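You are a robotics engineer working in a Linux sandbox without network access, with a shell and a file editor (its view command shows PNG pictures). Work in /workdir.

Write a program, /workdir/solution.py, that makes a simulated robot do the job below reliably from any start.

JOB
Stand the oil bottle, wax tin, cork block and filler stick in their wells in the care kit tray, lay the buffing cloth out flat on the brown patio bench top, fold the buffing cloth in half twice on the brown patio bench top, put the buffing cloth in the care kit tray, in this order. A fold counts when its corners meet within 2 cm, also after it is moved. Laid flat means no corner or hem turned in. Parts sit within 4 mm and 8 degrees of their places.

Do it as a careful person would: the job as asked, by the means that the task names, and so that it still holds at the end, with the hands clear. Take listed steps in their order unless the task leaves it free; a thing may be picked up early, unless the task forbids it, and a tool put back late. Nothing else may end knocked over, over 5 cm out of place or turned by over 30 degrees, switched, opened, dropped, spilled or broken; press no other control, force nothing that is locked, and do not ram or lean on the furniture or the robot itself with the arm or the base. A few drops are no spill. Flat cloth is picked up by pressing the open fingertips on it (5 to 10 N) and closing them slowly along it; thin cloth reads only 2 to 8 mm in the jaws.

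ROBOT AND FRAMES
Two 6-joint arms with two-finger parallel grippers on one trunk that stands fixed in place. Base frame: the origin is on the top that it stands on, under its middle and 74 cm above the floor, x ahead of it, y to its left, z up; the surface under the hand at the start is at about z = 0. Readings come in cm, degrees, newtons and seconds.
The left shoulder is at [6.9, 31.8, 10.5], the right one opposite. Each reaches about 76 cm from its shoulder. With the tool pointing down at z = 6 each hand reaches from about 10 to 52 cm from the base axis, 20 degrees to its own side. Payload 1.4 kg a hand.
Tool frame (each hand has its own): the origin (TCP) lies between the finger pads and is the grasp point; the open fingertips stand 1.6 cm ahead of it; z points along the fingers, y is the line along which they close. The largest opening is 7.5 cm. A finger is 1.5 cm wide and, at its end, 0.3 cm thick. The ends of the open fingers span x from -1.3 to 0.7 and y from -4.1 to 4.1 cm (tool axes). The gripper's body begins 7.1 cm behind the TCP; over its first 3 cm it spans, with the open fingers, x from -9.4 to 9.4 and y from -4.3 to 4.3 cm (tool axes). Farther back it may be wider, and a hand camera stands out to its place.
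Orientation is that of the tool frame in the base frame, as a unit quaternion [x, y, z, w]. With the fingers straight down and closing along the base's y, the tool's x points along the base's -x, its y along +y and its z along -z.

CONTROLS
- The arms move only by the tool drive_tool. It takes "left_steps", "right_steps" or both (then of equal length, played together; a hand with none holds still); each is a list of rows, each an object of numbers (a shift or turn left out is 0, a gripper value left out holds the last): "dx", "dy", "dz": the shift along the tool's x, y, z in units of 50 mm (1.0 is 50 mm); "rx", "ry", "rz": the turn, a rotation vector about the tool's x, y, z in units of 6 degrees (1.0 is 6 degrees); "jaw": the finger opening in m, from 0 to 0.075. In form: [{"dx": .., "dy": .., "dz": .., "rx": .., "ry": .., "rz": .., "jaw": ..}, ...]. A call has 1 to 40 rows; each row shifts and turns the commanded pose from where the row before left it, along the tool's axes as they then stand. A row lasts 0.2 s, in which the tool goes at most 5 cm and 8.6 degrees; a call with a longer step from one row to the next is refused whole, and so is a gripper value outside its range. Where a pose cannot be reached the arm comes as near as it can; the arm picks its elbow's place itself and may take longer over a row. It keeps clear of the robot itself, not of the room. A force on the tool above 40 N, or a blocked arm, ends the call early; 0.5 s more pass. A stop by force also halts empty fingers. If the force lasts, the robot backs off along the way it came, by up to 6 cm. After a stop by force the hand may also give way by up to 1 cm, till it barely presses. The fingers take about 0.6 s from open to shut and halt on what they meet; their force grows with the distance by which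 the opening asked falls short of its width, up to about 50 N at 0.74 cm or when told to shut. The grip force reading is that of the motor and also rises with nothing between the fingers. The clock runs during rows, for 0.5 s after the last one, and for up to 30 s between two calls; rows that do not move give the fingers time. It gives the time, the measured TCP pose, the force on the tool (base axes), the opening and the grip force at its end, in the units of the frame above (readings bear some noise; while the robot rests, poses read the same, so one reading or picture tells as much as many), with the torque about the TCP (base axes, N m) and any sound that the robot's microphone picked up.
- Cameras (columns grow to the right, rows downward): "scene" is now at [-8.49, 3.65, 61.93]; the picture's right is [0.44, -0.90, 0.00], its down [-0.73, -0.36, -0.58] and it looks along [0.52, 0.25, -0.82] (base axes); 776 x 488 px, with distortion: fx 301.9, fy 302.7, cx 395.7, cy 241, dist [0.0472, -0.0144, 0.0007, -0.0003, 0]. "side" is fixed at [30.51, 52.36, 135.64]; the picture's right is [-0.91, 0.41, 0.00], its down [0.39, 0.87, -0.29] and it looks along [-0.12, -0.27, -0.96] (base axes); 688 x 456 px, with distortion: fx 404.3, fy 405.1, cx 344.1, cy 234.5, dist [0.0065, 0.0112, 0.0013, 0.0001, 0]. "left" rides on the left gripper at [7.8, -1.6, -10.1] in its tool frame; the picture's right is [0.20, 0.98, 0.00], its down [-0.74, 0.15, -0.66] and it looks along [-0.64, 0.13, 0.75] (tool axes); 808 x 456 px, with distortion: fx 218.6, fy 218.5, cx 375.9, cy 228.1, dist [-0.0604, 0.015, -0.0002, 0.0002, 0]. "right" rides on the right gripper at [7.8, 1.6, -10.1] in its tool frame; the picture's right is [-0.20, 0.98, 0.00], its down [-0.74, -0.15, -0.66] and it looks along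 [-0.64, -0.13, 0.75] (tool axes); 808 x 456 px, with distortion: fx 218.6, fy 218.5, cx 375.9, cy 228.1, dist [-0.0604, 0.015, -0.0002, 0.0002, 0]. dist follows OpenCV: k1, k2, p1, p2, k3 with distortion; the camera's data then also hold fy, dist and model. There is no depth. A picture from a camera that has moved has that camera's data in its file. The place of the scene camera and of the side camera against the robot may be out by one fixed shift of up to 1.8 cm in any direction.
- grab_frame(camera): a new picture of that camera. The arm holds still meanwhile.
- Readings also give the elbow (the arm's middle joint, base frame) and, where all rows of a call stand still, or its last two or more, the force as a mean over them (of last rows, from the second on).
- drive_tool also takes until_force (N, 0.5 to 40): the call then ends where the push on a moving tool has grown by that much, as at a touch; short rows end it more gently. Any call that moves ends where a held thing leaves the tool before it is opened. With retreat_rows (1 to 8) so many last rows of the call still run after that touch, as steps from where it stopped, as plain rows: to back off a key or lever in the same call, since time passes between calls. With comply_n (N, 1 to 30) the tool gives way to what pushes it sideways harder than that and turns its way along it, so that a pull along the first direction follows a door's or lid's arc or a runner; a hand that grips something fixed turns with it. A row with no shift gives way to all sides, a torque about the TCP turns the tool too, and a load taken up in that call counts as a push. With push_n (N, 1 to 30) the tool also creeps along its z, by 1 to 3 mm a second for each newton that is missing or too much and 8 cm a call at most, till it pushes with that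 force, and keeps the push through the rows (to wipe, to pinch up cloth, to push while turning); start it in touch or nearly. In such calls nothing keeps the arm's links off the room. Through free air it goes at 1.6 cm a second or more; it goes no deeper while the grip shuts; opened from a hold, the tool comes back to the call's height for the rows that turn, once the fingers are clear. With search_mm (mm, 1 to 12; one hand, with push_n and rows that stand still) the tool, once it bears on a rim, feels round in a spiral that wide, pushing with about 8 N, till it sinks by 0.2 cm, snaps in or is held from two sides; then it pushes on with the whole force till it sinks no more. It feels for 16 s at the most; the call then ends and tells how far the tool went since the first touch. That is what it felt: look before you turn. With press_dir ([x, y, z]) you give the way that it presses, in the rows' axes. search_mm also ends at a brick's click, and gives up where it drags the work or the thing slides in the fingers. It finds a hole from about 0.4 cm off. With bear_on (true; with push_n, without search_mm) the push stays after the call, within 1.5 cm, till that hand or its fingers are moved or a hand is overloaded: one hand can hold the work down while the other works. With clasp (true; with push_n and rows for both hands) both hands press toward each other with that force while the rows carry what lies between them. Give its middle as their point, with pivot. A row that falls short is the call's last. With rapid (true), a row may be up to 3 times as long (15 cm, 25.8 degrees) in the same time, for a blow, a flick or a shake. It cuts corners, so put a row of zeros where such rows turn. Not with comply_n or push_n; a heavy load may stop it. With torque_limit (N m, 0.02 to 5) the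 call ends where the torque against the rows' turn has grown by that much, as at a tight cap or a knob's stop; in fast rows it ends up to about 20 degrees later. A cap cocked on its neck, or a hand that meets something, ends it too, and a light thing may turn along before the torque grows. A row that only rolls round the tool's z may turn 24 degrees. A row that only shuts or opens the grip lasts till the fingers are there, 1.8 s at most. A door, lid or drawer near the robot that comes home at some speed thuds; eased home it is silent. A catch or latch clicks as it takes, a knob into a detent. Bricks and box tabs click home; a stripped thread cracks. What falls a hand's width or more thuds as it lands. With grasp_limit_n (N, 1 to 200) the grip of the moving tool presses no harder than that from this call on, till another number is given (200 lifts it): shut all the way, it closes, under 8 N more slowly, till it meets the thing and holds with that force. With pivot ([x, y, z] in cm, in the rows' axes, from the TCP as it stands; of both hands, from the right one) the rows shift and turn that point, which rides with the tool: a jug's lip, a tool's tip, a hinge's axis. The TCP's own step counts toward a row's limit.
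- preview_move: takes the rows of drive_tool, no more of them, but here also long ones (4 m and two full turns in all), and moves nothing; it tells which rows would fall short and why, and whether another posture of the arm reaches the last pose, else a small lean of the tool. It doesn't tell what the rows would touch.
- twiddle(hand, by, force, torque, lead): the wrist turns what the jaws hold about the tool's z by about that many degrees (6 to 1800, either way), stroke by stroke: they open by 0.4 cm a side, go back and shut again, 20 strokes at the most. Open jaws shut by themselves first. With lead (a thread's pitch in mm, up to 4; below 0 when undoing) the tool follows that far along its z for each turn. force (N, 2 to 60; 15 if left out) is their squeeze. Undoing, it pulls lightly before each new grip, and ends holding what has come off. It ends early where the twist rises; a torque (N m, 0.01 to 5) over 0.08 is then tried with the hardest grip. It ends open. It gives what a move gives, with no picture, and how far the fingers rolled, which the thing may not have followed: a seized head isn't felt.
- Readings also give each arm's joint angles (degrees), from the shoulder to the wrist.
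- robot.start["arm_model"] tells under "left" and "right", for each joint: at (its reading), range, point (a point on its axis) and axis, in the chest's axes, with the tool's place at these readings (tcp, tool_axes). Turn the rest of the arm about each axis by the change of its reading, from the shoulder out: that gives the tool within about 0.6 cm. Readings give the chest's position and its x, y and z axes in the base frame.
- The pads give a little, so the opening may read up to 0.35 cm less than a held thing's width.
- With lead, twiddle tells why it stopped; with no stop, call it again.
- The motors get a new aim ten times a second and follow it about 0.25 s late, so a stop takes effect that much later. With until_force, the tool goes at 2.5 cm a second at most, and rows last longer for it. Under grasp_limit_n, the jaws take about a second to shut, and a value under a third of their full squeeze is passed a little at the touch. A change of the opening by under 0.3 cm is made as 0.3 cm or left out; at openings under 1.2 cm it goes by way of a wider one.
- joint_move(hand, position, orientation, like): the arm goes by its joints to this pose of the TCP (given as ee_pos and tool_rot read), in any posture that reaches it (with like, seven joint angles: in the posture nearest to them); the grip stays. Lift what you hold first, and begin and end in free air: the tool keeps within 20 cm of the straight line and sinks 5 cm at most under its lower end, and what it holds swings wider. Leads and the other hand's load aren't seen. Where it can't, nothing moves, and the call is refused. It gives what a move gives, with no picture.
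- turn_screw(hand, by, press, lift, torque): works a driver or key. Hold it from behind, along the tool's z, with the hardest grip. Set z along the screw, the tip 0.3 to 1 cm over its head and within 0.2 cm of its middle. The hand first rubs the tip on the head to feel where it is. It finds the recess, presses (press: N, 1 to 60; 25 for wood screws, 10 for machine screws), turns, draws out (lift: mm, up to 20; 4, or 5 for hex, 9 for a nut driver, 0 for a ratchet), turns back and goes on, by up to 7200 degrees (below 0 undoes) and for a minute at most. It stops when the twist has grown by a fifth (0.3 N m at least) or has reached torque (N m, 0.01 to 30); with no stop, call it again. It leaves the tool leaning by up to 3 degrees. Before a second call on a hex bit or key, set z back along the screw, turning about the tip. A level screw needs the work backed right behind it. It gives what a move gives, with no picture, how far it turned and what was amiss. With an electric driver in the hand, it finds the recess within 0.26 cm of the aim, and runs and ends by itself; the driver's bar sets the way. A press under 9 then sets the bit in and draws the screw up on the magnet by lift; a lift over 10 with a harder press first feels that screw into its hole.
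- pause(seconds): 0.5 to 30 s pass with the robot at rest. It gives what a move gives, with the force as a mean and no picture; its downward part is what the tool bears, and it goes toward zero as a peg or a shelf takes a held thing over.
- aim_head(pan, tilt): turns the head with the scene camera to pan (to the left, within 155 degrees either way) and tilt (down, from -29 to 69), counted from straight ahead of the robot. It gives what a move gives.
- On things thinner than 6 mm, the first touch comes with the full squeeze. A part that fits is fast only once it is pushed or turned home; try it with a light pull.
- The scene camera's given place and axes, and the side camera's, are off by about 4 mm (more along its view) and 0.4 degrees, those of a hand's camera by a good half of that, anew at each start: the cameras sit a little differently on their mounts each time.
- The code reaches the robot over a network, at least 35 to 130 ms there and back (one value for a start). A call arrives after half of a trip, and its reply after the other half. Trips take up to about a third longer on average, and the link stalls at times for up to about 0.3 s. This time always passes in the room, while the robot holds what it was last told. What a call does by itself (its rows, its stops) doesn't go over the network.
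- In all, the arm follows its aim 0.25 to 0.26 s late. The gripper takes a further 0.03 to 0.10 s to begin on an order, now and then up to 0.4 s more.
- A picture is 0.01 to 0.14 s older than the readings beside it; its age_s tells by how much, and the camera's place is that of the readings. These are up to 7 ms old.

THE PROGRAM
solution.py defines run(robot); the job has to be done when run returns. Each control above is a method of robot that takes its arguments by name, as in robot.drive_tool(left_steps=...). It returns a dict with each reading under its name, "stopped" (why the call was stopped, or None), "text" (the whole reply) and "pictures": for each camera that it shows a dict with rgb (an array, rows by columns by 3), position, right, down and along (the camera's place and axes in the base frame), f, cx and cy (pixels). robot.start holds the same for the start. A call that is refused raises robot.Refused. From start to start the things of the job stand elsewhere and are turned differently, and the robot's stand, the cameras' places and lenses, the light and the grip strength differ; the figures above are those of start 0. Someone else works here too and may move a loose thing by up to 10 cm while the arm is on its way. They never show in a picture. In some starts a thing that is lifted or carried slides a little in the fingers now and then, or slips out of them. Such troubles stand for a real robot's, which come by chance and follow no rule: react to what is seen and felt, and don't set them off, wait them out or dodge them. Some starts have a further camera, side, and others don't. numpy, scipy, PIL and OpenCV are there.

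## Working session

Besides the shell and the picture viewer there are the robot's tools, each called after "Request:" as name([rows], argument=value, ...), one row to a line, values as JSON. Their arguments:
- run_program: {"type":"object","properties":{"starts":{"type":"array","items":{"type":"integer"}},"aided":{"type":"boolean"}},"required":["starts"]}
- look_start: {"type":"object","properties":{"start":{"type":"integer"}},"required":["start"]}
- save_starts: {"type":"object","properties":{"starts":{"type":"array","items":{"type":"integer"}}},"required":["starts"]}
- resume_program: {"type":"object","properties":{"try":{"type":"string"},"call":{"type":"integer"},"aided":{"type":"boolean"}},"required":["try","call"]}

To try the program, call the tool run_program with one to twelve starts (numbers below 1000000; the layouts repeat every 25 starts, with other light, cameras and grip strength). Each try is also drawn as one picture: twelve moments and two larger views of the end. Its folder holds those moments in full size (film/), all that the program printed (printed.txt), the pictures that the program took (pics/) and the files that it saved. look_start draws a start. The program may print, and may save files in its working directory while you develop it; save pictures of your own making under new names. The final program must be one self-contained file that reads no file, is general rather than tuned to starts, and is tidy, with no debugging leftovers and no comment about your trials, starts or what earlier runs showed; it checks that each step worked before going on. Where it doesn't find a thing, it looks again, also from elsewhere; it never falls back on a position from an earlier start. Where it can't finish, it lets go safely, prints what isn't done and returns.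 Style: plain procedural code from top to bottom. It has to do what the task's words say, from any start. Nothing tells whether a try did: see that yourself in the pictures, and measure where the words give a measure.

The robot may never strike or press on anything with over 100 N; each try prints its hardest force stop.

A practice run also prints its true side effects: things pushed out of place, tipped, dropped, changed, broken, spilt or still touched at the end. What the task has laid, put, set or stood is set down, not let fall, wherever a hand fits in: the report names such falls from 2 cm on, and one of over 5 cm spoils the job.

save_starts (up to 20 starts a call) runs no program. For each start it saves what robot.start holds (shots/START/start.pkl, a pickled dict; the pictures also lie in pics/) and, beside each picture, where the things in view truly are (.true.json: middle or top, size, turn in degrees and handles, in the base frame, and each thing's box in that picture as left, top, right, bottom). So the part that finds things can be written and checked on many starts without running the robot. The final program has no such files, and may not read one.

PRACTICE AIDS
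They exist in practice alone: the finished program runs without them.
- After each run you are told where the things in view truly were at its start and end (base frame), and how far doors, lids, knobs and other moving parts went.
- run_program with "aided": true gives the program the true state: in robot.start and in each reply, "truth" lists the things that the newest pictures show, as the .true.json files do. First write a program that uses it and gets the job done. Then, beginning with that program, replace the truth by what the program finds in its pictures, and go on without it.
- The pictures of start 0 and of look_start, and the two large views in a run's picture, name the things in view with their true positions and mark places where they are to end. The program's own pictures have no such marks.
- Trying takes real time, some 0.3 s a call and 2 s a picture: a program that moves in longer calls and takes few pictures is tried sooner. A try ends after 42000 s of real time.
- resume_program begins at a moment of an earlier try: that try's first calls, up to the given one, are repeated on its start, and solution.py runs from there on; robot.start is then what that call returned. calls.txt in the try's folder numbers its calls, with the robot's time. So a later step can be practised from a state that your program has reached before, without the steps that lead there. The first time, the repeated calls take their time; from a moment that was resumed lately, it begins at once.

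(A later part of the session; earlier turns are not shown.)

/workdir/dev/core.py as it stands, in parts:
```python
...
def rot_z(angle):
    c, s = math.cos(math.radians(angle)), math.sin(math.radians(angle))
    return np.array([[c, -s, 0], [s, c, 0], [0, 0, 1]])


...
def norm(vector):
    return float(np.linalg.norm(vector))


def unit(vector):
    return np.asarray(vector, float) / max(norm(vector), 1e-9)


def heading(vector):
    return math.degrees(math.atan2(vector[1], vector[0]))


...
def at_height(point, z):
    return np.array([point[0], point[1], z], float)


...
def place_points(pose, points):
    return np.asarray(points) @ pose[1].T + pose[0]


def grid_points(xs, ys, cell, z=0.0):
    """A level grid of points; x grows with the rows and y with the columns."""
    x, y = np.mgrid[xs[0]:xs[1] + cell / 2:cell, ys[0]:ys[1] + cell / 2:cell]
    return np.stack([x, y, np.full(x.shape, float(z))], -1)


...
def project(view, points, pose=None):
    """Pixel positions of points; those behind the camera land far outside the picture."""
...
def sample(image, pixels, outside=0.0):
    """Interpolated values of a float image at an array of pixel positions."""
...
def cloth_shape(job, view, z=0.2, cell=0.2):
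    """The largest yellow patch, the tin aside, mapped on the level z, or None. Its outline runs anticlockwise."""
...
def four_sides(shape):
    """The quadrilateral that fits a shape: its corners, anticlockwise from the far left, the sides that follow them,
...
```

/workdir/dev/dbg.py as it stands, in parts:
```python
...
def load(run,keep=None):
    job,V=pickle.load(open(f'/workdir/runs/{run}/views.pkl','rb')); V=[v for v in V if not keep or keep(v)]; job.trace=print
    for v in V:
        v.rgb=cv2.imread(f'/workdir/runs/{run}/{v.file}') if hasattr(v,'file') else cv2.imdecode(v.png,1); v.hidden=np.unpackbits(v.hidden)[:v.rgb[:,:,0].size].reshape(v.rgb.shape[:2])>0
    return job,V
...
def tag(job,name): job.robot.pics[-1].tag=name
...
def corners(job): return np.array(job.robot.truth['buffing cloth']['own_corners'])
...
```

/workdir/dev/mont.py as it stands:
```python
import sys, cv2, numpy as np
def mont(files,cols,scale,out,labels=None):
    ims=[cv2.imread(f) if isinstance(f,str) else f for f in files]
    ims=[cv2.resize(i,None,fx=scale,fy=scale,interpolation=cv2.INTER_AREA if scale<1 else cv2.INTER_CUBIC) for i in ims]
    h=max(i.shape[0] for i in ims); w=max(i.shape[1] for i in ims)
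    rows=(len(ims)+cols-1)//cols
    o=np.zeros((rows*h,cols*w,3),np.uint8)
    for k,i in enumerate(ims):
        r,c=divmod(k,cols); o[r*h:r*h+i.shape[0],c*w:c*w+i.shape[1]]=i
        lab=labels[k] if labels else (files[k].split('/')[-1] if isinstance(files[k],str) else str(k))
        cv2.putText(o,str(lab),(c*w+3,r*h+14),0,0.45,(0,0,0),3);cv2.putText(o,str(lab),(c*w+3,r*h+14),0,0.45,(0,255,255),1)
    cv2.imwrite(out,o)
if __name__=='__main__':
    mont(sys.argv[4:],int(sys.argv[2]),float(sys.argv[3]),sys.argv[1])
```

View /workdir/dev/m1.png

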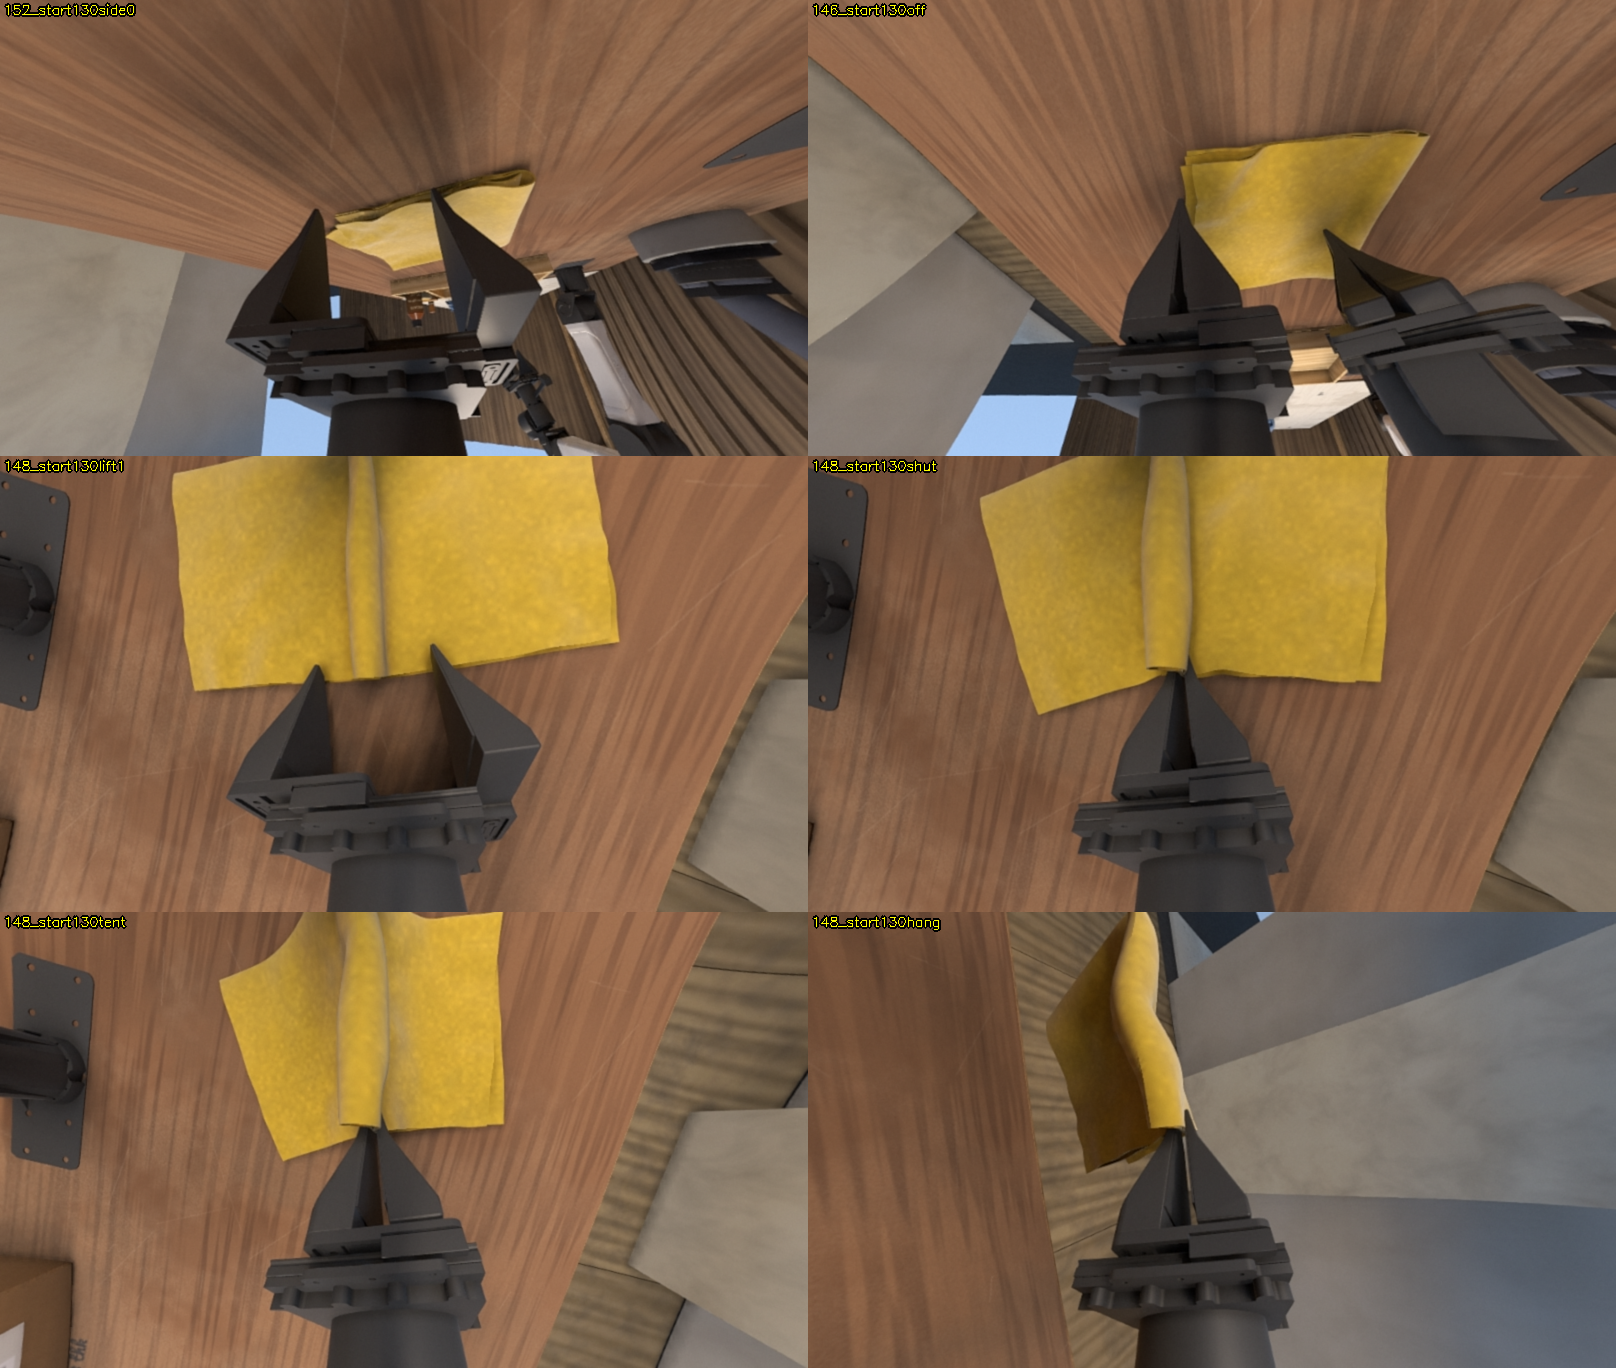

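```bash
cd /workdir/dev; cat t102.py; python3 t102.py 145 2>&1 | cut -c1-220; python3 t101.py 145 2>&1 | cut -c1-220 | head -40
```

```text
import sys,glob,re
from dbg import *
for run in sys.argv[1:]:
  for f in sorted(glob.glob(f'/workdir/runs/{run}*/log.txt')):
    L=open(f).read().splitlines(); H=[(l,np.array(eval(L[i+1][5:])),i) for i,l in enumerate(L) if l.startswith('@') and L[i+1].startswith('   C')]
    for k,(l,C,i) in enumerate(H):
        if ' flat ' not in l or float(l.split('open ')[1].split()[0])<.9: continue
        d=lambda a,b:float(round(norm(C[a]-C[b]),1))
        nxt=next((x for x in L[i+2:i+12] if x.startswith(('lay','turn','@','TROUBLE'))),'')
        print(f.split('/')[3][:3],f.split('/')[3][-3:],l.split(' t ')[0][:22].ljust(22),'d02',d(0,2),'d13',d(1,3),'sides',[d(j,(j+1)%4) for j in range(4)],'z',C[:,2],l[l.index('open'):],'->',nxt[:8],nxt[-5:])
145 150 @3 flat call 246       d02 50.4 d13 48.8 sides [35.4, 35.2, 35.3, 34.5] z [0.1 0.2 0.1 0.1] open 0.98 cover 1.01 sides [35.3 35.4 35.3 34.5] gaps [0.9 0.1 0.3 1.4] -> @4 flat   0.1]
145 150 @4 flat call 269       d02 50.7 d13 48.2 sides [34.2, 35.5, 35.5, 34.7] z [0.1 0.2 0.1 0.1] open 0.96 cover 0.99 sides [35.8 35.2 33.8 33.4] gaps [0.7 0.5 0.1 0.1] -> @5 tent  0.27]
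145 151 @4 flat call 271       d02 48.8 d13 40.2 sides [34.7, 33.5, 27.3, 31.7] z [1.8 0.9 1.9 0.1] open 0.92 cover 1.00 sides [25.1 63.8 37.1 59.5] gaps [ 2.4 26.6  2.3  0.1] -> lay [[46 True 
145 151 @8 flat call 358       d02 48.8 d13 44.8 sides [34.1, 34.7, 30.9, 32.8] z [0.6 0.4 0.4 0.1] open 0.93 cover 0.97 sides [34.1 35.5 34.3 34.1] gaps [0.1 3.6 0.5 0.4] -> @9 flat   0.2]
145 151 @9 flat call 381       d02 48.4 d13 46.8 sides [35.1, 35.2, 32.0, 32.5] z [0.6 0.4 0.5 0.1] open 0.94 cover 0.98 sides [34.3 34.6 34.9 34.7] gaps [0.1 2.8 0.2 0.2] -> @10 flat  0.1]
145 151 @10 flat call 404      d02 49.3 d13 46.3 sides [34.9, 35.1, 32.4, 33.0] z [0.6 0.4 0.4 0.1] open 0.96 cover 1.00 sides [34.8 34.8 34.9 35. ] gaps [0.1 2.9 0.3 0.1] -> lay [[56  OVER
145 151 @13 flat call 467      d02 49.3 d13 45.9 sides [35.0, 34.2, 32.1, 33.5] z [0.1 0.1 0.1 1.3] open 0.95 cover 0.99 sides [33.7 35.  35.2 35.5] gaps [3.4 0.1 0.7 0.7] -> @14 flat  0.3]
145 151 @14 flat call 490      d02 50.7 d13 44.2 sides [34.9, 34.2, 32.4, 33.1] z [0.1 0.1 0.1 1.2] open 0.93 cover 0.97 sides [34.6 34.5 33.9 34.6] gaps [3.1 0.  0.2 0.3] -> @15 flat  0.7]
145 151 @15 flat call 513      d02 50.9 d13 42.6 sides [35.1, 33.9, 30.7, 33.1] z [0.1 0.1 0.1 1.1] open 0.9 cover 0.94 sides [32.9 33.4 34.6 34.4] gaps [2.6 0.1 0.2 0.7] -> lay [[47  OVER
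145 152 @4 flat call 302       d02 49.0 d13 46.8 sides [34.8, 31.9, 34.8, 34.0] z [0.1 0.1 0.2 0.1] open 0.94 cover 0.96 sides [34.6 35.2 32.2 34.2] gaps [1.  1.2 0.  0.3] -> @5 flat   0.1]
145 152 @5 flat call 325       d02 50.4 d13 48.9 sides [35.5, 35.5, 34.2, 35.2] z [0.1 0.1 0.1 0.1] open 0.97 cover 0.99 sides [34.4 35.9 33.8 34. ] gaps [0.4 0.4 0.1 0.1] -> @6 tent   0.2]
145 152 @18 flat call 483      d02 47.0 d13 47.4 sides [31.5, 34.4, 32.5, 34.9] z [0.1 0.6 0.2 0.1] open 0.9 cover 0.86 sides [28.4 34.7 30.4 35.2] gaps [0.1 1.4 0.4 0.9] -> lay [[23 alse 
145 152 @19 flat call 506      d02 50.3 d13 48.5 sides [34.8, 34.4, 35.3, 35.3] z [0.1 0.6 0.2 0.1] open 0.99 cover 1.01 sides [35.1 35.3 34.9 34.8] gaps [0.5 1.1 0.3 0.7] -> TROUBLE  d one
145 152 @20 flat call 524      d02 47.3 d13 49.5 sides [34.8, 33.9, 33.9, 34.4] z [0.1 0.5 0.2 0.1] open 0.92 cover 0.94 sides [34.6 34.7 32.9 33. ] gaps [0.2 1.3 0.1 0.1] -> @21 flat  0.3]
145 152 @21 flat call 547      d02 50.2 d13 48.5 sides [34.8, 34.3, 35.1, 35.4] z [0.1 0.5 0.2 0.1] open 0.97 cover 0.99 sides [34.3 35.1 34.4 34.8] gaps [0.3 0.7 0.5 0.3] -> @22 tent 0.23]
145 153 @13 flat call 460      d02 48.4 d13 43.2 sides [34.5, 33.4, 31.0, 31.0] z [0.2 0.7 1.  0.2] open 0.93 cover 0.94 sides [33.2 34.6 33.4 34.8] gaps [1.1 3.1 0.5 0.1] -> TROUBLE  d one
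145 153 @14 flat call 478      d02 47.1 d13 44.9 sides [34.0, 33.8, 31.3, 31.2] z [0.3 0.3 1.  0.2] open 0.92 cover 0.93 sides [33.9 34.7 33.4 32.7] gaps [0.2 3.  0.2 0.3] -> @15 flat  0.4]
145 153 @15 flat call 501      d02 50.3 d13 43.7 sides [34.8, 35.3, 31.8, 31.6] z [0.2 0.3 0.7 0.2] open 0.96 cover 0.97 sides [33.6 34.8 35.  33.7] gaps [0.1 2.4 0.7 0.4] -> lay [[59  OVER
145 154 @3 flat call 229       d02 49.5 d13 46.8 sides [34.8, 35.2, 33.5, 32.7] z [0.1 0.1 0.3 0.1] open 0.97 cover 0.97 sides [33.6 34.5 34.6 35.1] gaps [1.2 1.6 0.6 0.8] -> @4 flat   0.5]
145 154 @4 flat call 252       d02 49.8 d13 48.2 sides [35.5, 35.2, 34.1, 33.8] z [0.1 0.1 0.2 0.1] open 0.98 cover 1.00 sides [34.6 35.1 34.6 34.5] gaps [0.5 1.1 0.3 0.5] -> @5 flat   0.7]
145 154 @5 flat call 275       d02 48.0 d13 48.7 sides [35.5, 35.3, 33.4, 32.6] z [0.1 0.1 0.1 0.1] open 0.94 cover 0.95 sides [33.4 33.6 34.3 34.5] gaps [0.2 0.6 0.1 0.7] -> @6 tent  0.22]
145 154 @21 flat call 504      d02 49.9 d13 45.6 sides [31.8, 33.1, 35.3, 35.1] z [0.1 1.  0.1 0.1] open 0.97 cover 0.98 sides [34.5 34.  35.2 35. ] gaps [1.4 1.8 0.6 0.8] -> TROUBLE  d one
145 154 @22 flat call 522      d02 47.4 d13 48.6 sides [32.5, 34.0, 34.8, 34.7] z [0.1 1.2 0.1 0.1] open 0.94 cover 0.96 sides [33.8 34.  34.5 34.3] gaps [0.7 1.2 0.1 2.4] -> @23 flat  2.1]
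145 154 @23 flat call 545      d02 47.2 d13 48.9 sides [32.7, 33.1, 35.1, 35.0] z [0.1 1.9 0.1 0.1] open 0.94 cover 0.95 sides [33.4 33.7 34.2 34.3] gaps [0.6 0.9 0.1 2.1] -> lay [[50  OVER
145 155 @3 flat call 241       d02 49.8 d13 45.8 sides [35.3, 35.2, 32.9, 32.1] z [0.1 0.1 1.  0.1] open 0.98 cover 1.00 sides [35.2 34.6 34.7 34.9] gaps [1.  0.3 2.6 0.1] -> @4 flat   0.1]
145 155 @4 flat call 264       d02 50.3 d13 47.6 sides [35.4, 35.3, 33.9, 33.9] z [0.1 0.1 0.6 0.1] open 1.0 cover 1.01 sides [35.5 35.4 34.4 34.8] gaps [0.9 0.5 1.7 0.1] -> @5 flat   0. ]
145 155 @5 flat call 287       d02 50.4 d13 48.9 sides [35.5, 35.3, 34.6, 35.1] z [0.1 0.1 0.6 0.1] open 0.99 cover 1.01 sides [35.6 35.6 34.2 34.6] gaps [0.7 0.6 1.  0. ] -> lay [[58  OVER
145 155 @7 flat call 327       d02 49.2 d13 48.4 sides [34.2, 35.2, 34.1, 34.6] z [0.1 0.1 0.1 0.9] open 0.95 cover 0.98 sides [33.7 35.3 33.8 35.1] gaps [0.7 1.1 0.4 0.1] -> @8 flat   0.1]
145 155 @8 flat call 350       d02 50.5 d13 48.9 sides [35.0, 35.4, 35.4, 34.9] z [0.1 0.1 0.1 0.8] open 0.98 cover 1.00 sides [34.8 35.4 34.2 34.5] gaps [0.3 0.6 0.3 0.1] -> @9 tent  0.29]
145 155 @22 flat call 525      d02 48.9 d13 47.0 sides [34.9, 35.0, 34.3, 31.5] z [0.2 0.1 0.9 0.1] open 0.92 cover 0.93 sides [30.9 34.3 33.2 35.4] gaps [0.8 0.1 1.3 0.1] -> lay [[52 True 
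145 155 @23 flat call 545      d02 49.8 d13 42.4 sides [31.8, 30.1, 34.6, 34.6] z [0.6 0.5 0.6 0.1] open 0.95 cover 0.97 sides [33.6 35.1 34.9 35. ] gaps [3.4 1.  0.6 0.6] -> @24 flat  0.3]
145 156 @4 flat call 264       d02 49.8 d13 49.0 sides [35.2, 34.9, 35.1, 34.5] z [0.4 0.1 0.1 0.1] open 0.98 cover 1.00 sides [34.7 35.3 34.3 34.4] gaps [0.6 0.5 0.3 0.6] -> TROUBLE  reach
145 156 @5 flat call 270       d02 49.8 d13 49.0 sides [35.2, 34.8, 35.0, 34.6] z [0.4 0.1 0.1 0.1] open 0.99 cover 1.00 sides [34.7 35.3 34.3 34.6] gaps [0.6 0.6 0.3 0.6] -> TROUBLE  reach
145 156 @6 flat call 276       d02 49.8 d13 48.6 sides [35.4, 34.3, 34.7, 34.7] z [0.4 0.1 0.1 0.1] open 0.98 cover 0.98 sides [34.1 35.  34.3 34.8] gaps [0.7 0.6 0.4 0.6] -> TROUBLE  reach
145 156 @7 flat call 282       d02 49.7 d13 48.8 sides [35.5, 34.5, 34.6, 34.7] z [0.3 0.1 0.1 0.1] open 0.98 cover 0.99 sides [34.2 35.2 34.2 34.8] gaps [0.6 0.4 0.5 0.6] -> TROUBLE  reach
145 156 @8 flat call 288       d02 49.8 d13 48.8 sides [35.4, 34.6, 34.7, 34.7] z [0.3 0.1 0.1 0.1] open 0.98 cover 0.98 sides [34.2 35.2 34.1 34.8] gaps [0.7 0.4 1.4 0.5] -> TROUBLE  d one
145 156 @9 flat call 306       d02 50.5 d13 46.5 sides [34.1, 34.4, 35.0, 33.7] z [0.1 0.1 0.1 0.1] open 0.92 cover 0.92 sides [34.1 34.6 32.6 32.5] gaps [0.2 0.4 0.2 0.5] -> TROUBLE  18.8]
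145 156 @11 flat call 342      d02 50.2 d13 49.1 sides [35.4, 34.8, 35.2, 34.9] z [0.3 0.1 0.1 0.1] open 0.99 cover 0.99 sides [34.8 35.3 34.3 34.3] gaps [0.6 0.5 0.3 0.7] -> TROUBLE  reach
145 157 @7 flat call 397       d02 49.4 d13 48.9 sides [34.8, 34.9, 34.9, 34.4] z [0.1 0.1 0.9 0.1] open 0.97 cover 0.97 sides [34.2 34.9 34.2 34.5] gaps [0.6 0.4 0.1 0.6] -> @8 tent  0.27]
145 158 @6 flat call 343       d02 49.5 d13 46.9 sides [32.0, 34.4, 35.4, 34.6] z [0.4 0.1 0.1 0.9] open 0.95 cover 0.97 sides [36.7 33.3 32.8 34.8] gaps [1.9 0.9 0.2 0.4] -> @7 flat   0.1]
145 158 @7 flat call 366       d02 49.5 d13 48.3 sides [33.8, 34.5, 35.3, 34.7] z [0.2 0.1 0.1 0.9] open 0.98 cover 1.00 sides [36.1 35.2 33.8 34.5] gaps [1.2 1.  1.1 0.1] -> @8 flat   0.1]
145 158 @8 flat call 389       d02 48.4 d13 49.3 sides [33.2, 35.0, 35.4, 34.5] z [0.2 0.1 0.1 0.8] open 0.94 cover 0.97 sides [36.4 34.1 32.5 34.5] gaps [1.3 1.1 0.6 0.1] -> lay [[55  OVER
145 158 @10 flat call 437      d02 48.9 d13 48.1 sides [34.8, 34.7, 32.8, 35.0] z [0.2 0.7 0.4 0.3] open 0.95 cover 0.94 sides [32.7 35.  34.5 34.1] gaps [1.1 0.2 1.2 0.1] -> TROUBLE  d one
145 158 @11 flat call 455      d02 50.4 d13 47.3 sides [34.3, 35.0, 34.6, 34.2] z [0.2 0.7 0.1 0.3] open 0.94 cover 0.95 sides [34.3 35.1 33.1 32.9] gaps [0.5 0.3 0.6 0.1] -> @12 flat  0.1]
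145 158 @12 flat call 478      d02 50.6 d13 46.9 sides [34.8, 34.9, 34.1, 34.2] z [0.2 0.6 0.4 0.3] open 0.92 cover 0.94 sides [33.6 34.8 33.3 33.1] gaps [0.4 0.2 0.3 0.1] -> lay [[18 alse 
145 158 @13 flat call 498      d02 49.5 d13 49.1 sides [35.3, 34.7, 34.6, 34.8] z [0.2 0.6 0.1 0.3] open 0.96 cover 0.97 sides [32.3 35.9 35.4 33.4] gaps [0.5 0.1 1.1 0.8] -> TROUBLE  d one
145 158 @14 flat call 516      d02 50.3 d13 46.3 sides [35.0, 33.8, 33.2, 34.7] z [0.1 0.5 0.1 0.3] open 0.91 cover 0.91 sides [32.3 33.3 33.7 33.3] gaps [0.3 0.1 0.3 0.3] -> @15 flat  0.1]
145 158 @15 flat call 539      d02 49.4 d13 49.8 sides [35.1, 35.1, 35.2, 34.9] z [0.2 0.6 0.1 0.3] open 0.97 cover 0.99 sides [35.  35.4 33.8 34.1] gaps [0.7 0.1 0.5 0.1] -> @16 tent 0.22]
145_start150 @4 flat call 269 farL 3 width 35.1 near 35.5 far 34.7 skew 3 | flat [-2.2, -1.4] tent [-1.5, -0.9] hang [-1.2, -0.8] fold [-1.4, -0.7] w 34.7 35.4
145_start152 @5 flat call 325 farL 3 width 34.9 near 35.5 far 34.2 skew -2 | flat [-1.7, -0.4] tent [-1.8, -1.1] hang [-1.2, -0.5] fold [-1.2, -0.5] w 34.7 35.4
145_start152 @21 flat call 547 farL 0 width 34.9 near 34.3 far 35.4 skew -1 | flat [1.7, 0.7] tent [1.9, 0.8] hang [1.5, 0.4] fold [1.2, 0.5] w 35.4 34.7
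145_start154 @5 flat call 275 farL 2 width 33.9 near 32.6 far 35.3 skew 3 | flat [0.8, -1.9] tent [1.4, -0.4] hang [2.4, 0.0] fold [0.8, -0.4] w 35.0 33.8
145_start155 @8 flat call 350 farL 0 width 35.1 near 35.4 far 34.9 skew -5 | flat [0.9, 1.3] tent [0.8, 1.0] hang [1.2, 1.3] fold [0.7, 1.3] w 35.0 35.7
145_start157 @7 flat call 397 farL 0 width 34.9 near 34.9 far 34.8 skew -1 | flat [0.3, 0.5] tent [0.1, 0.1] hang [0.3, 0.5] fold [0.0, 0.5] w 34.9 35.4
145_start158 @15 flat call 539 farL 3 width 35.0 near 35.1 far 34.9 skew 5 | flat [0.2, 0.4] tent [-0.9, -0.2] hang [-0.3, 0.3] fold [-0.5, 0.4] w 34.7 35.6
```

```bash
cd /workdir/dev; python3 show.py 145_start151,145_start153,145_start158 flat 9 0.5; grep -h "^@.*flat\|^lay\|^hold\|turn round\|TROUBLE\|^apart" ../runs/145_start151/log.txt | cut -c1-150
```

```text
@0 flat call 177 t 273 open 0.21 cover 0.20
@1 flat call 194 t 319 open 0.31 cover 0.30
hold 19.1
lay [[48.0, -3.0], [22.0, -12.0]] -72 False 
apart 30.6 [(0, 0), (0, 0)]
TROUBLE the cloth has slipped from the fingers
@2 flat call 217 t 382 open 0.25 cover 0.27
hold 30.0
lay [[42.0, -6.0], [39.0, -42.0]] -5 True 
apart 33.0 [(-15, -15), (0, 0)]
@3 flat call 239 t 433 open 0.37 cover 0.38
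hold 20.7
lay [[39.0, -16.0], [46.0, -40.0]] 16 False 
apart 28.8 [(-90, -90), (0, 0)]
@4 flat call 271 t 510 open 0.92 cover 1.00 sides [25.1 63.8 37.1 59.5] gaps [ 2.4 26.6  2.3  0.1]
hold 23.3
lay [[46.0, -2.0], [53.0, -29.0]] 14 True 
apart 24.4 [(0, 0), (0, 0)]
TROUBLE the cloth has slipped from the fingers
@5 flat call 293 t 560 open 0.3 cover 0.27
hold 26.3
lay [[40.0, -5.0], [34.0, -35.0]] -12 True 
apart 23.9 [(0, 0), (0, 0)]
@6 flat call 315 t 605 open 0.56 cover 0.56
hold 18.8
lay [[32.0, -5.0], [47.0, -35.0]] 25 False 
apart 28.5 [(0, 0), (0, 0)]
@7 flat call 338 t 652 open 0.66 cover 0.68
hold 32.5
lay [[49.0, -7.0], [33.0, -37.0]] -28 True 
apart 28.7 [(0, 0), (0, 0)]
@8 flat call 358 t 702 open 0.93 cover 0.97 sides [34.1 35.5 34.3 34.1] gaps [0.1 3.6 0.5 0.4]
@9 flat call 381 t 748 open 0.94 cover 0.98 sides [34.3 34.6 34.9 34.7] gaps [0.1 2.8 0.2 0.2]
@10 flat call 404 t 792 open 0.96 cover 1.00 sides [34.8 34.8 34.9 35. ] gaps [0.1 2.9 0.3 0.1]
hold 32.3
lay [[56.0, 0.0], [53.0, -34.0]] -5 False OVER
apart 28.1 [(0, 0), (0, 0)]
@11 flat call 424 t 837 open 0.84 cover 0.89 sides [31.  35.8 30.6 34.9] gaps [2.5 0.  1.  0.7]
hold 27.4
lay [[50.0, -5.0], [50.0, -34.0]] -1 True 
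apart 25.7 [(0, 0), (0, 0)]
@12 flat call 444 t 889 open 0.83 cover 0.86 sides [33.6 32.4 34.2 32.9] gaps [1.3 2.9 1.1 1.3]
hold 28.8
lay [[24.0, 3.0], [22.0, -31.0]] -4 False 
apart 30.9 [(-90, -90), (0, 0)]
@13 flat call 467 t 941 open 0.95 cover 0.99 sides [33.7 35.  35.2 35.5] gaps [3.4 0.1 0.7 0.7]
@14 flat call 490 t 986 open 0.93 cover 0.97 sides [34.6 34.5 33.9 34.6] gaps [3.1 0.  0.2 0.3]
@15 flat call 513 t 1031 open 0.9 cover 0.94 sides [32.9 33.4 34.6 34.4] gaps [2.6 0.1 0.2 0.7]
hold 24.8
lay [[47.0, -2.0], [55.0, -33.0]] 14 False OVER
apart 26.6 [(0, 0), (0, 0)]
@16 flat call 541 t 1103 open 0.8 cover 0.84 sides [28.1 37.4 31.5 31.5] gaps [0.3 2.  0.  0.1]
```

View /workdir/dev/m1.png

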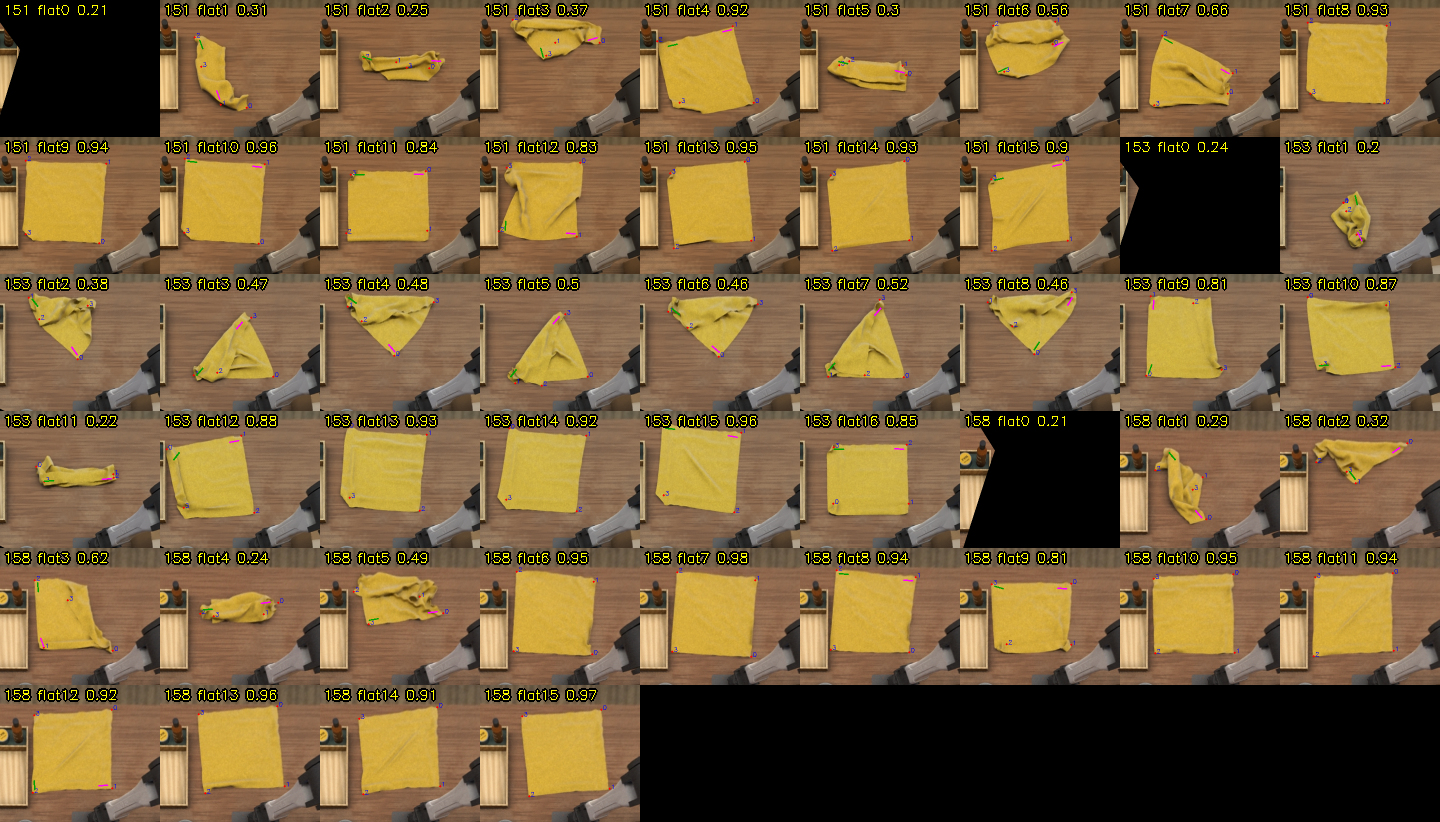

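```bash
cd /workdir/dev; cat > t104.py <<'E'
import glob
from show import *
ims=[];lab=[];E=[]
for d in sorted(glob.glob('/workdir/runs/145_*')):
    run=d.split('/')[-1]; job,V=load(run,lambda v:v.tag.startswith('flat') and float(v.tag.split()[1])>=.9)
    for v in V:
        v.hidden[:]=False; s=cloth_shape(job,v); q=four_sides(s)
        if q.sides.min()<32 or q.sides.max()>38: continue
        C=np.array(v.truth['buffing cloth']['own_corners']); o=[np.argmin(np.linalg.norm(C[:,:2]-c,axis=1)) for c in q.corners]; T=C[o]
        tips=s.points[np.linalg.norm(s.points-q.corners[:,None],axis=-1).argmin(1)]
        def sh(P):
            P=P[:,:2]; u=unit(P[0]+P[1]-P[2]-P[3]); return ((P[0]-P[1])@u),((P[3]-P[2])@u)
        a,b,c=sh(T),sh(q.corners),sh(tips)
        if q.gaps.max()<1.4: E.append((np.mean(b)-np.mean(a),np.mean(c)-np.mean(a))); print(run[-3:],v.tag,'true',np.round(a,1),'quad',np.round(b,1),'tips',np.round(c,1),'gaps',q.gaps.round(1),'z',T[:,2])
        for k in range(4):
            if q.gaps[k]>1.15:
                g=grid_points((-8,2),(-5,5),.05); R=rot_z(heading(q.corners[k]-s.middle)); im=sample(v.rgb.astype(np.float32),project(v,place_points((at_height(q.corners[k],.2),R),g))).astype(np.uint8)[:,:,::-1].copy()
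                t=(T[k]-at_height(q.corners[k],0))@R; cv2.circle(im,(int((t[1]+5)/.05),int((t[0]+8)/.05)),2,(0,0,255),-1)
                ims.append(im); lab.append(f'{run[-3:]} {v.tag.split()[0][4:]} c{o[k]} p{k} g{q.gaps[k]:.1f} z{T[k,2]}')
print(np.mean(E,0),np.std(E,0)); mont(ims,8,1.0,'/workdir/dev/m1.png',lab)
E
python3 t104.py
```

```text
150 flat3 0.98 true [-1.5 -0.8] quad [-1.2 -0.3] tips [-1.5  0.7] gaps [0.9 0.1 0.3 1.4] z [0.1 0.1 0.2 0.1]
150 flat4 0.96 true [-2.2 -1.4] quad [-2.1 -0.4] tips [-2.3 -0.4] gaps [0.7 0.5 0.1 0.1] z [0.1 0.1 0.2 0.1]
152 flat4 0.94 true [-1.5 -1.5] quad [-1.7 -0.7] tips [-1.4 -0.4] gaps [1.  1.2 0.  0.3] z [0.1 0.1 0.1 0.2]
152 flat5 0.97 true [-1.7 -0.4] quad [-1.7  0.2] tips [-1.7  0.3] gaps [0.4 0.4 0.1 0.1] z [0.1 0.1 0.1 0.1]
152 flat19 0.99 true [1.8 0.8] quad [0.5 1.1] tips [1.1 1.7] gaps [0.5 1.1 0.3 0.7] z [0.1 0.6 0.2 0.1]
152 flat20 0.92 true [-1.3 -1.8] quad [-2.8 -1.2] tips [-1.7 -0.7] gaps [0.2 1.3 0.1 0.1] z [0.1 0.5 0.2 0.1]
152 flat21 0.97 true [1.7 0.7] quad [1.2 1.5] tips [1.4 1.6] gaps [0.3 0.7 0.5 0.3] z [0.1 0.5 0.2 0.1]
154 flat4 0.98 true [1.9 0.4] quad [-0.4  0.1] tips [0.4 0.6] gaps [0.5 1.1 0.3 0.5] z [0.2 0.1 0.1 0.1]
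154 flat5 0.94 true [ 0.8 -1.9] quad [-1.7 -2.5] tips [-1.  -1.6] gaps [0.2 0.6 0.1 0.7] z [0.1 0.1 0.1 0.1]
155 flat5 0.99 true [-0.9 -1.2] quad [-0.6  0.4] tips [-1.2 -0.6] gaps [0.7 0.6 1.  0. ] z [0.1 0.1 0.1 0.6]
155 flat7 0.95 true [0.3 0.9] quad [-0.3 -0.2] tips [-0.1 -0.4] gaps [0.7 1.1 0.4 0.1] z [0.1 0.1 0.1 0.9]
155 flat8 0.98 true [0.9 1.3] quad [0.4 1.4] tips [0.8 1.2] gaps [0.3 0.6 0.3 0.1] z [0.1 0.1 0.1 0.8]
156 flat4 0.98 true [-0.8 -0.4] quad [-1.4 -0.4] tips [-1.2 -0.4] gaps [0.6 0.5 0.3 0.6] z [0.1 0.1 0.1 0.4]
156 flat5 0.99 true [-0.7 -0.5] quad [-1.3 -0.6] tips [-1.2 -0.2] gaps [0.6 0.6 0.3 0.6] z [0.1 0.1 0.1 0.4]
156 flat6 0.98 true [-0.6 -1. ] quad [-1.1 -1. ] tips [-1.1 -1.1] gaps [0.7 0.6 0.4 0.6] z [0.1 0.1 0.1 0.4]
156 flat7 0.98 true [-0.6 -0.8] quad [-1.1 -0.7] tips [-1. -1.] gaps [0.6 0.4 0.5 0.6] z [0.1 0.1 0.1 0.3]
156 flat8 0.98 true [-0.6 -0.7] quad [-0.9 -0.6] tips [-1.5 -1.7] gaps [0.7 0.4 1.4 0.5] z [0.1 0.1 0.1 0.3]
156 flat9 0.92 true [-3.2 -2.5] quad [-3.8 -1.7] tips [-3.6 -1.4] gaps [0.2 0.4 0.2 0.5] z [0.1 0.1 0.1 0.1]
156 flat11 0.99 true [-0.7 -0.8] quad [-1.5 -0.6] tips [-1.5 -0.1] gaps [0.6 0.5 0.3 0.7] z [0.1 0.1 0.1 0.3]
157 flat7 0.97 true [0.3 0.5] quad [0.  0.4] tips [0.2 0.6] gaps [0.6 0.4 0.1 0.6] z [0.1 0.1 0.9 0.1]
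158 flat7 0.98 true [0.8 0.9] quad [0.1 0.7] tips [-0.2 -0.7] gaps [1.2 1.  1.1 0.1] z [0.1 0.9 0.2 0.1]
158 flat8 0.94 true [-0.4 -0.9] quad [-0.5 -0.9] tips [-0.4 -2. ] gaps [1.3 1.1 0.6 0.1] z [0.1 0.8 0.2 0.1]
158 flat10 0.95 true [-0.4 -0.7] quad [0.9 1.8] tips [-0.5  0.3] gaps [1.1 0.2 1.2 0.1] z [0.3 0.4 0.7 0.2]
158 flat11 0.94 true [-2.5 -1.8] quad [-2.   0.2] tips [-2.5 -0.5] gaps [0.5 0.3 0.6 0.1] z [0.3 0.1 0.7 0.2]
158 flat12 0.92 true [-2.9 -2.3] quad [-2.4 -0.7] tips [-2.9 -1.1] gaps [0.4 0.2 0.3 0.1] z [0.3 0.4 0.6 0.2]
158 flat13 0.96 true [-0.2 -0.3] quad [0.9 3.3] tips [-0.1  2.8] gaps [0.5 0.1 1.1 0.8] z [0.3 0.1 0.6 0.2]
158 flat14 0.91 true [-2.4 -3.3] quad [-1.4 -1.3] tips [-1.6 -1.5] gaps [0.3 0.1 0.3 0.3] z [0.3 0.1 0.5 0.1]
158 flat15 0.97 true [0.2 0.4] quad [1.  2.3] tips [0.3 1.7] gaps [0.7 0.1 0.5 0.1] z [0.3 0.1 0.6 0.2]
[0.18 0.09] [0.9  0.65]
```

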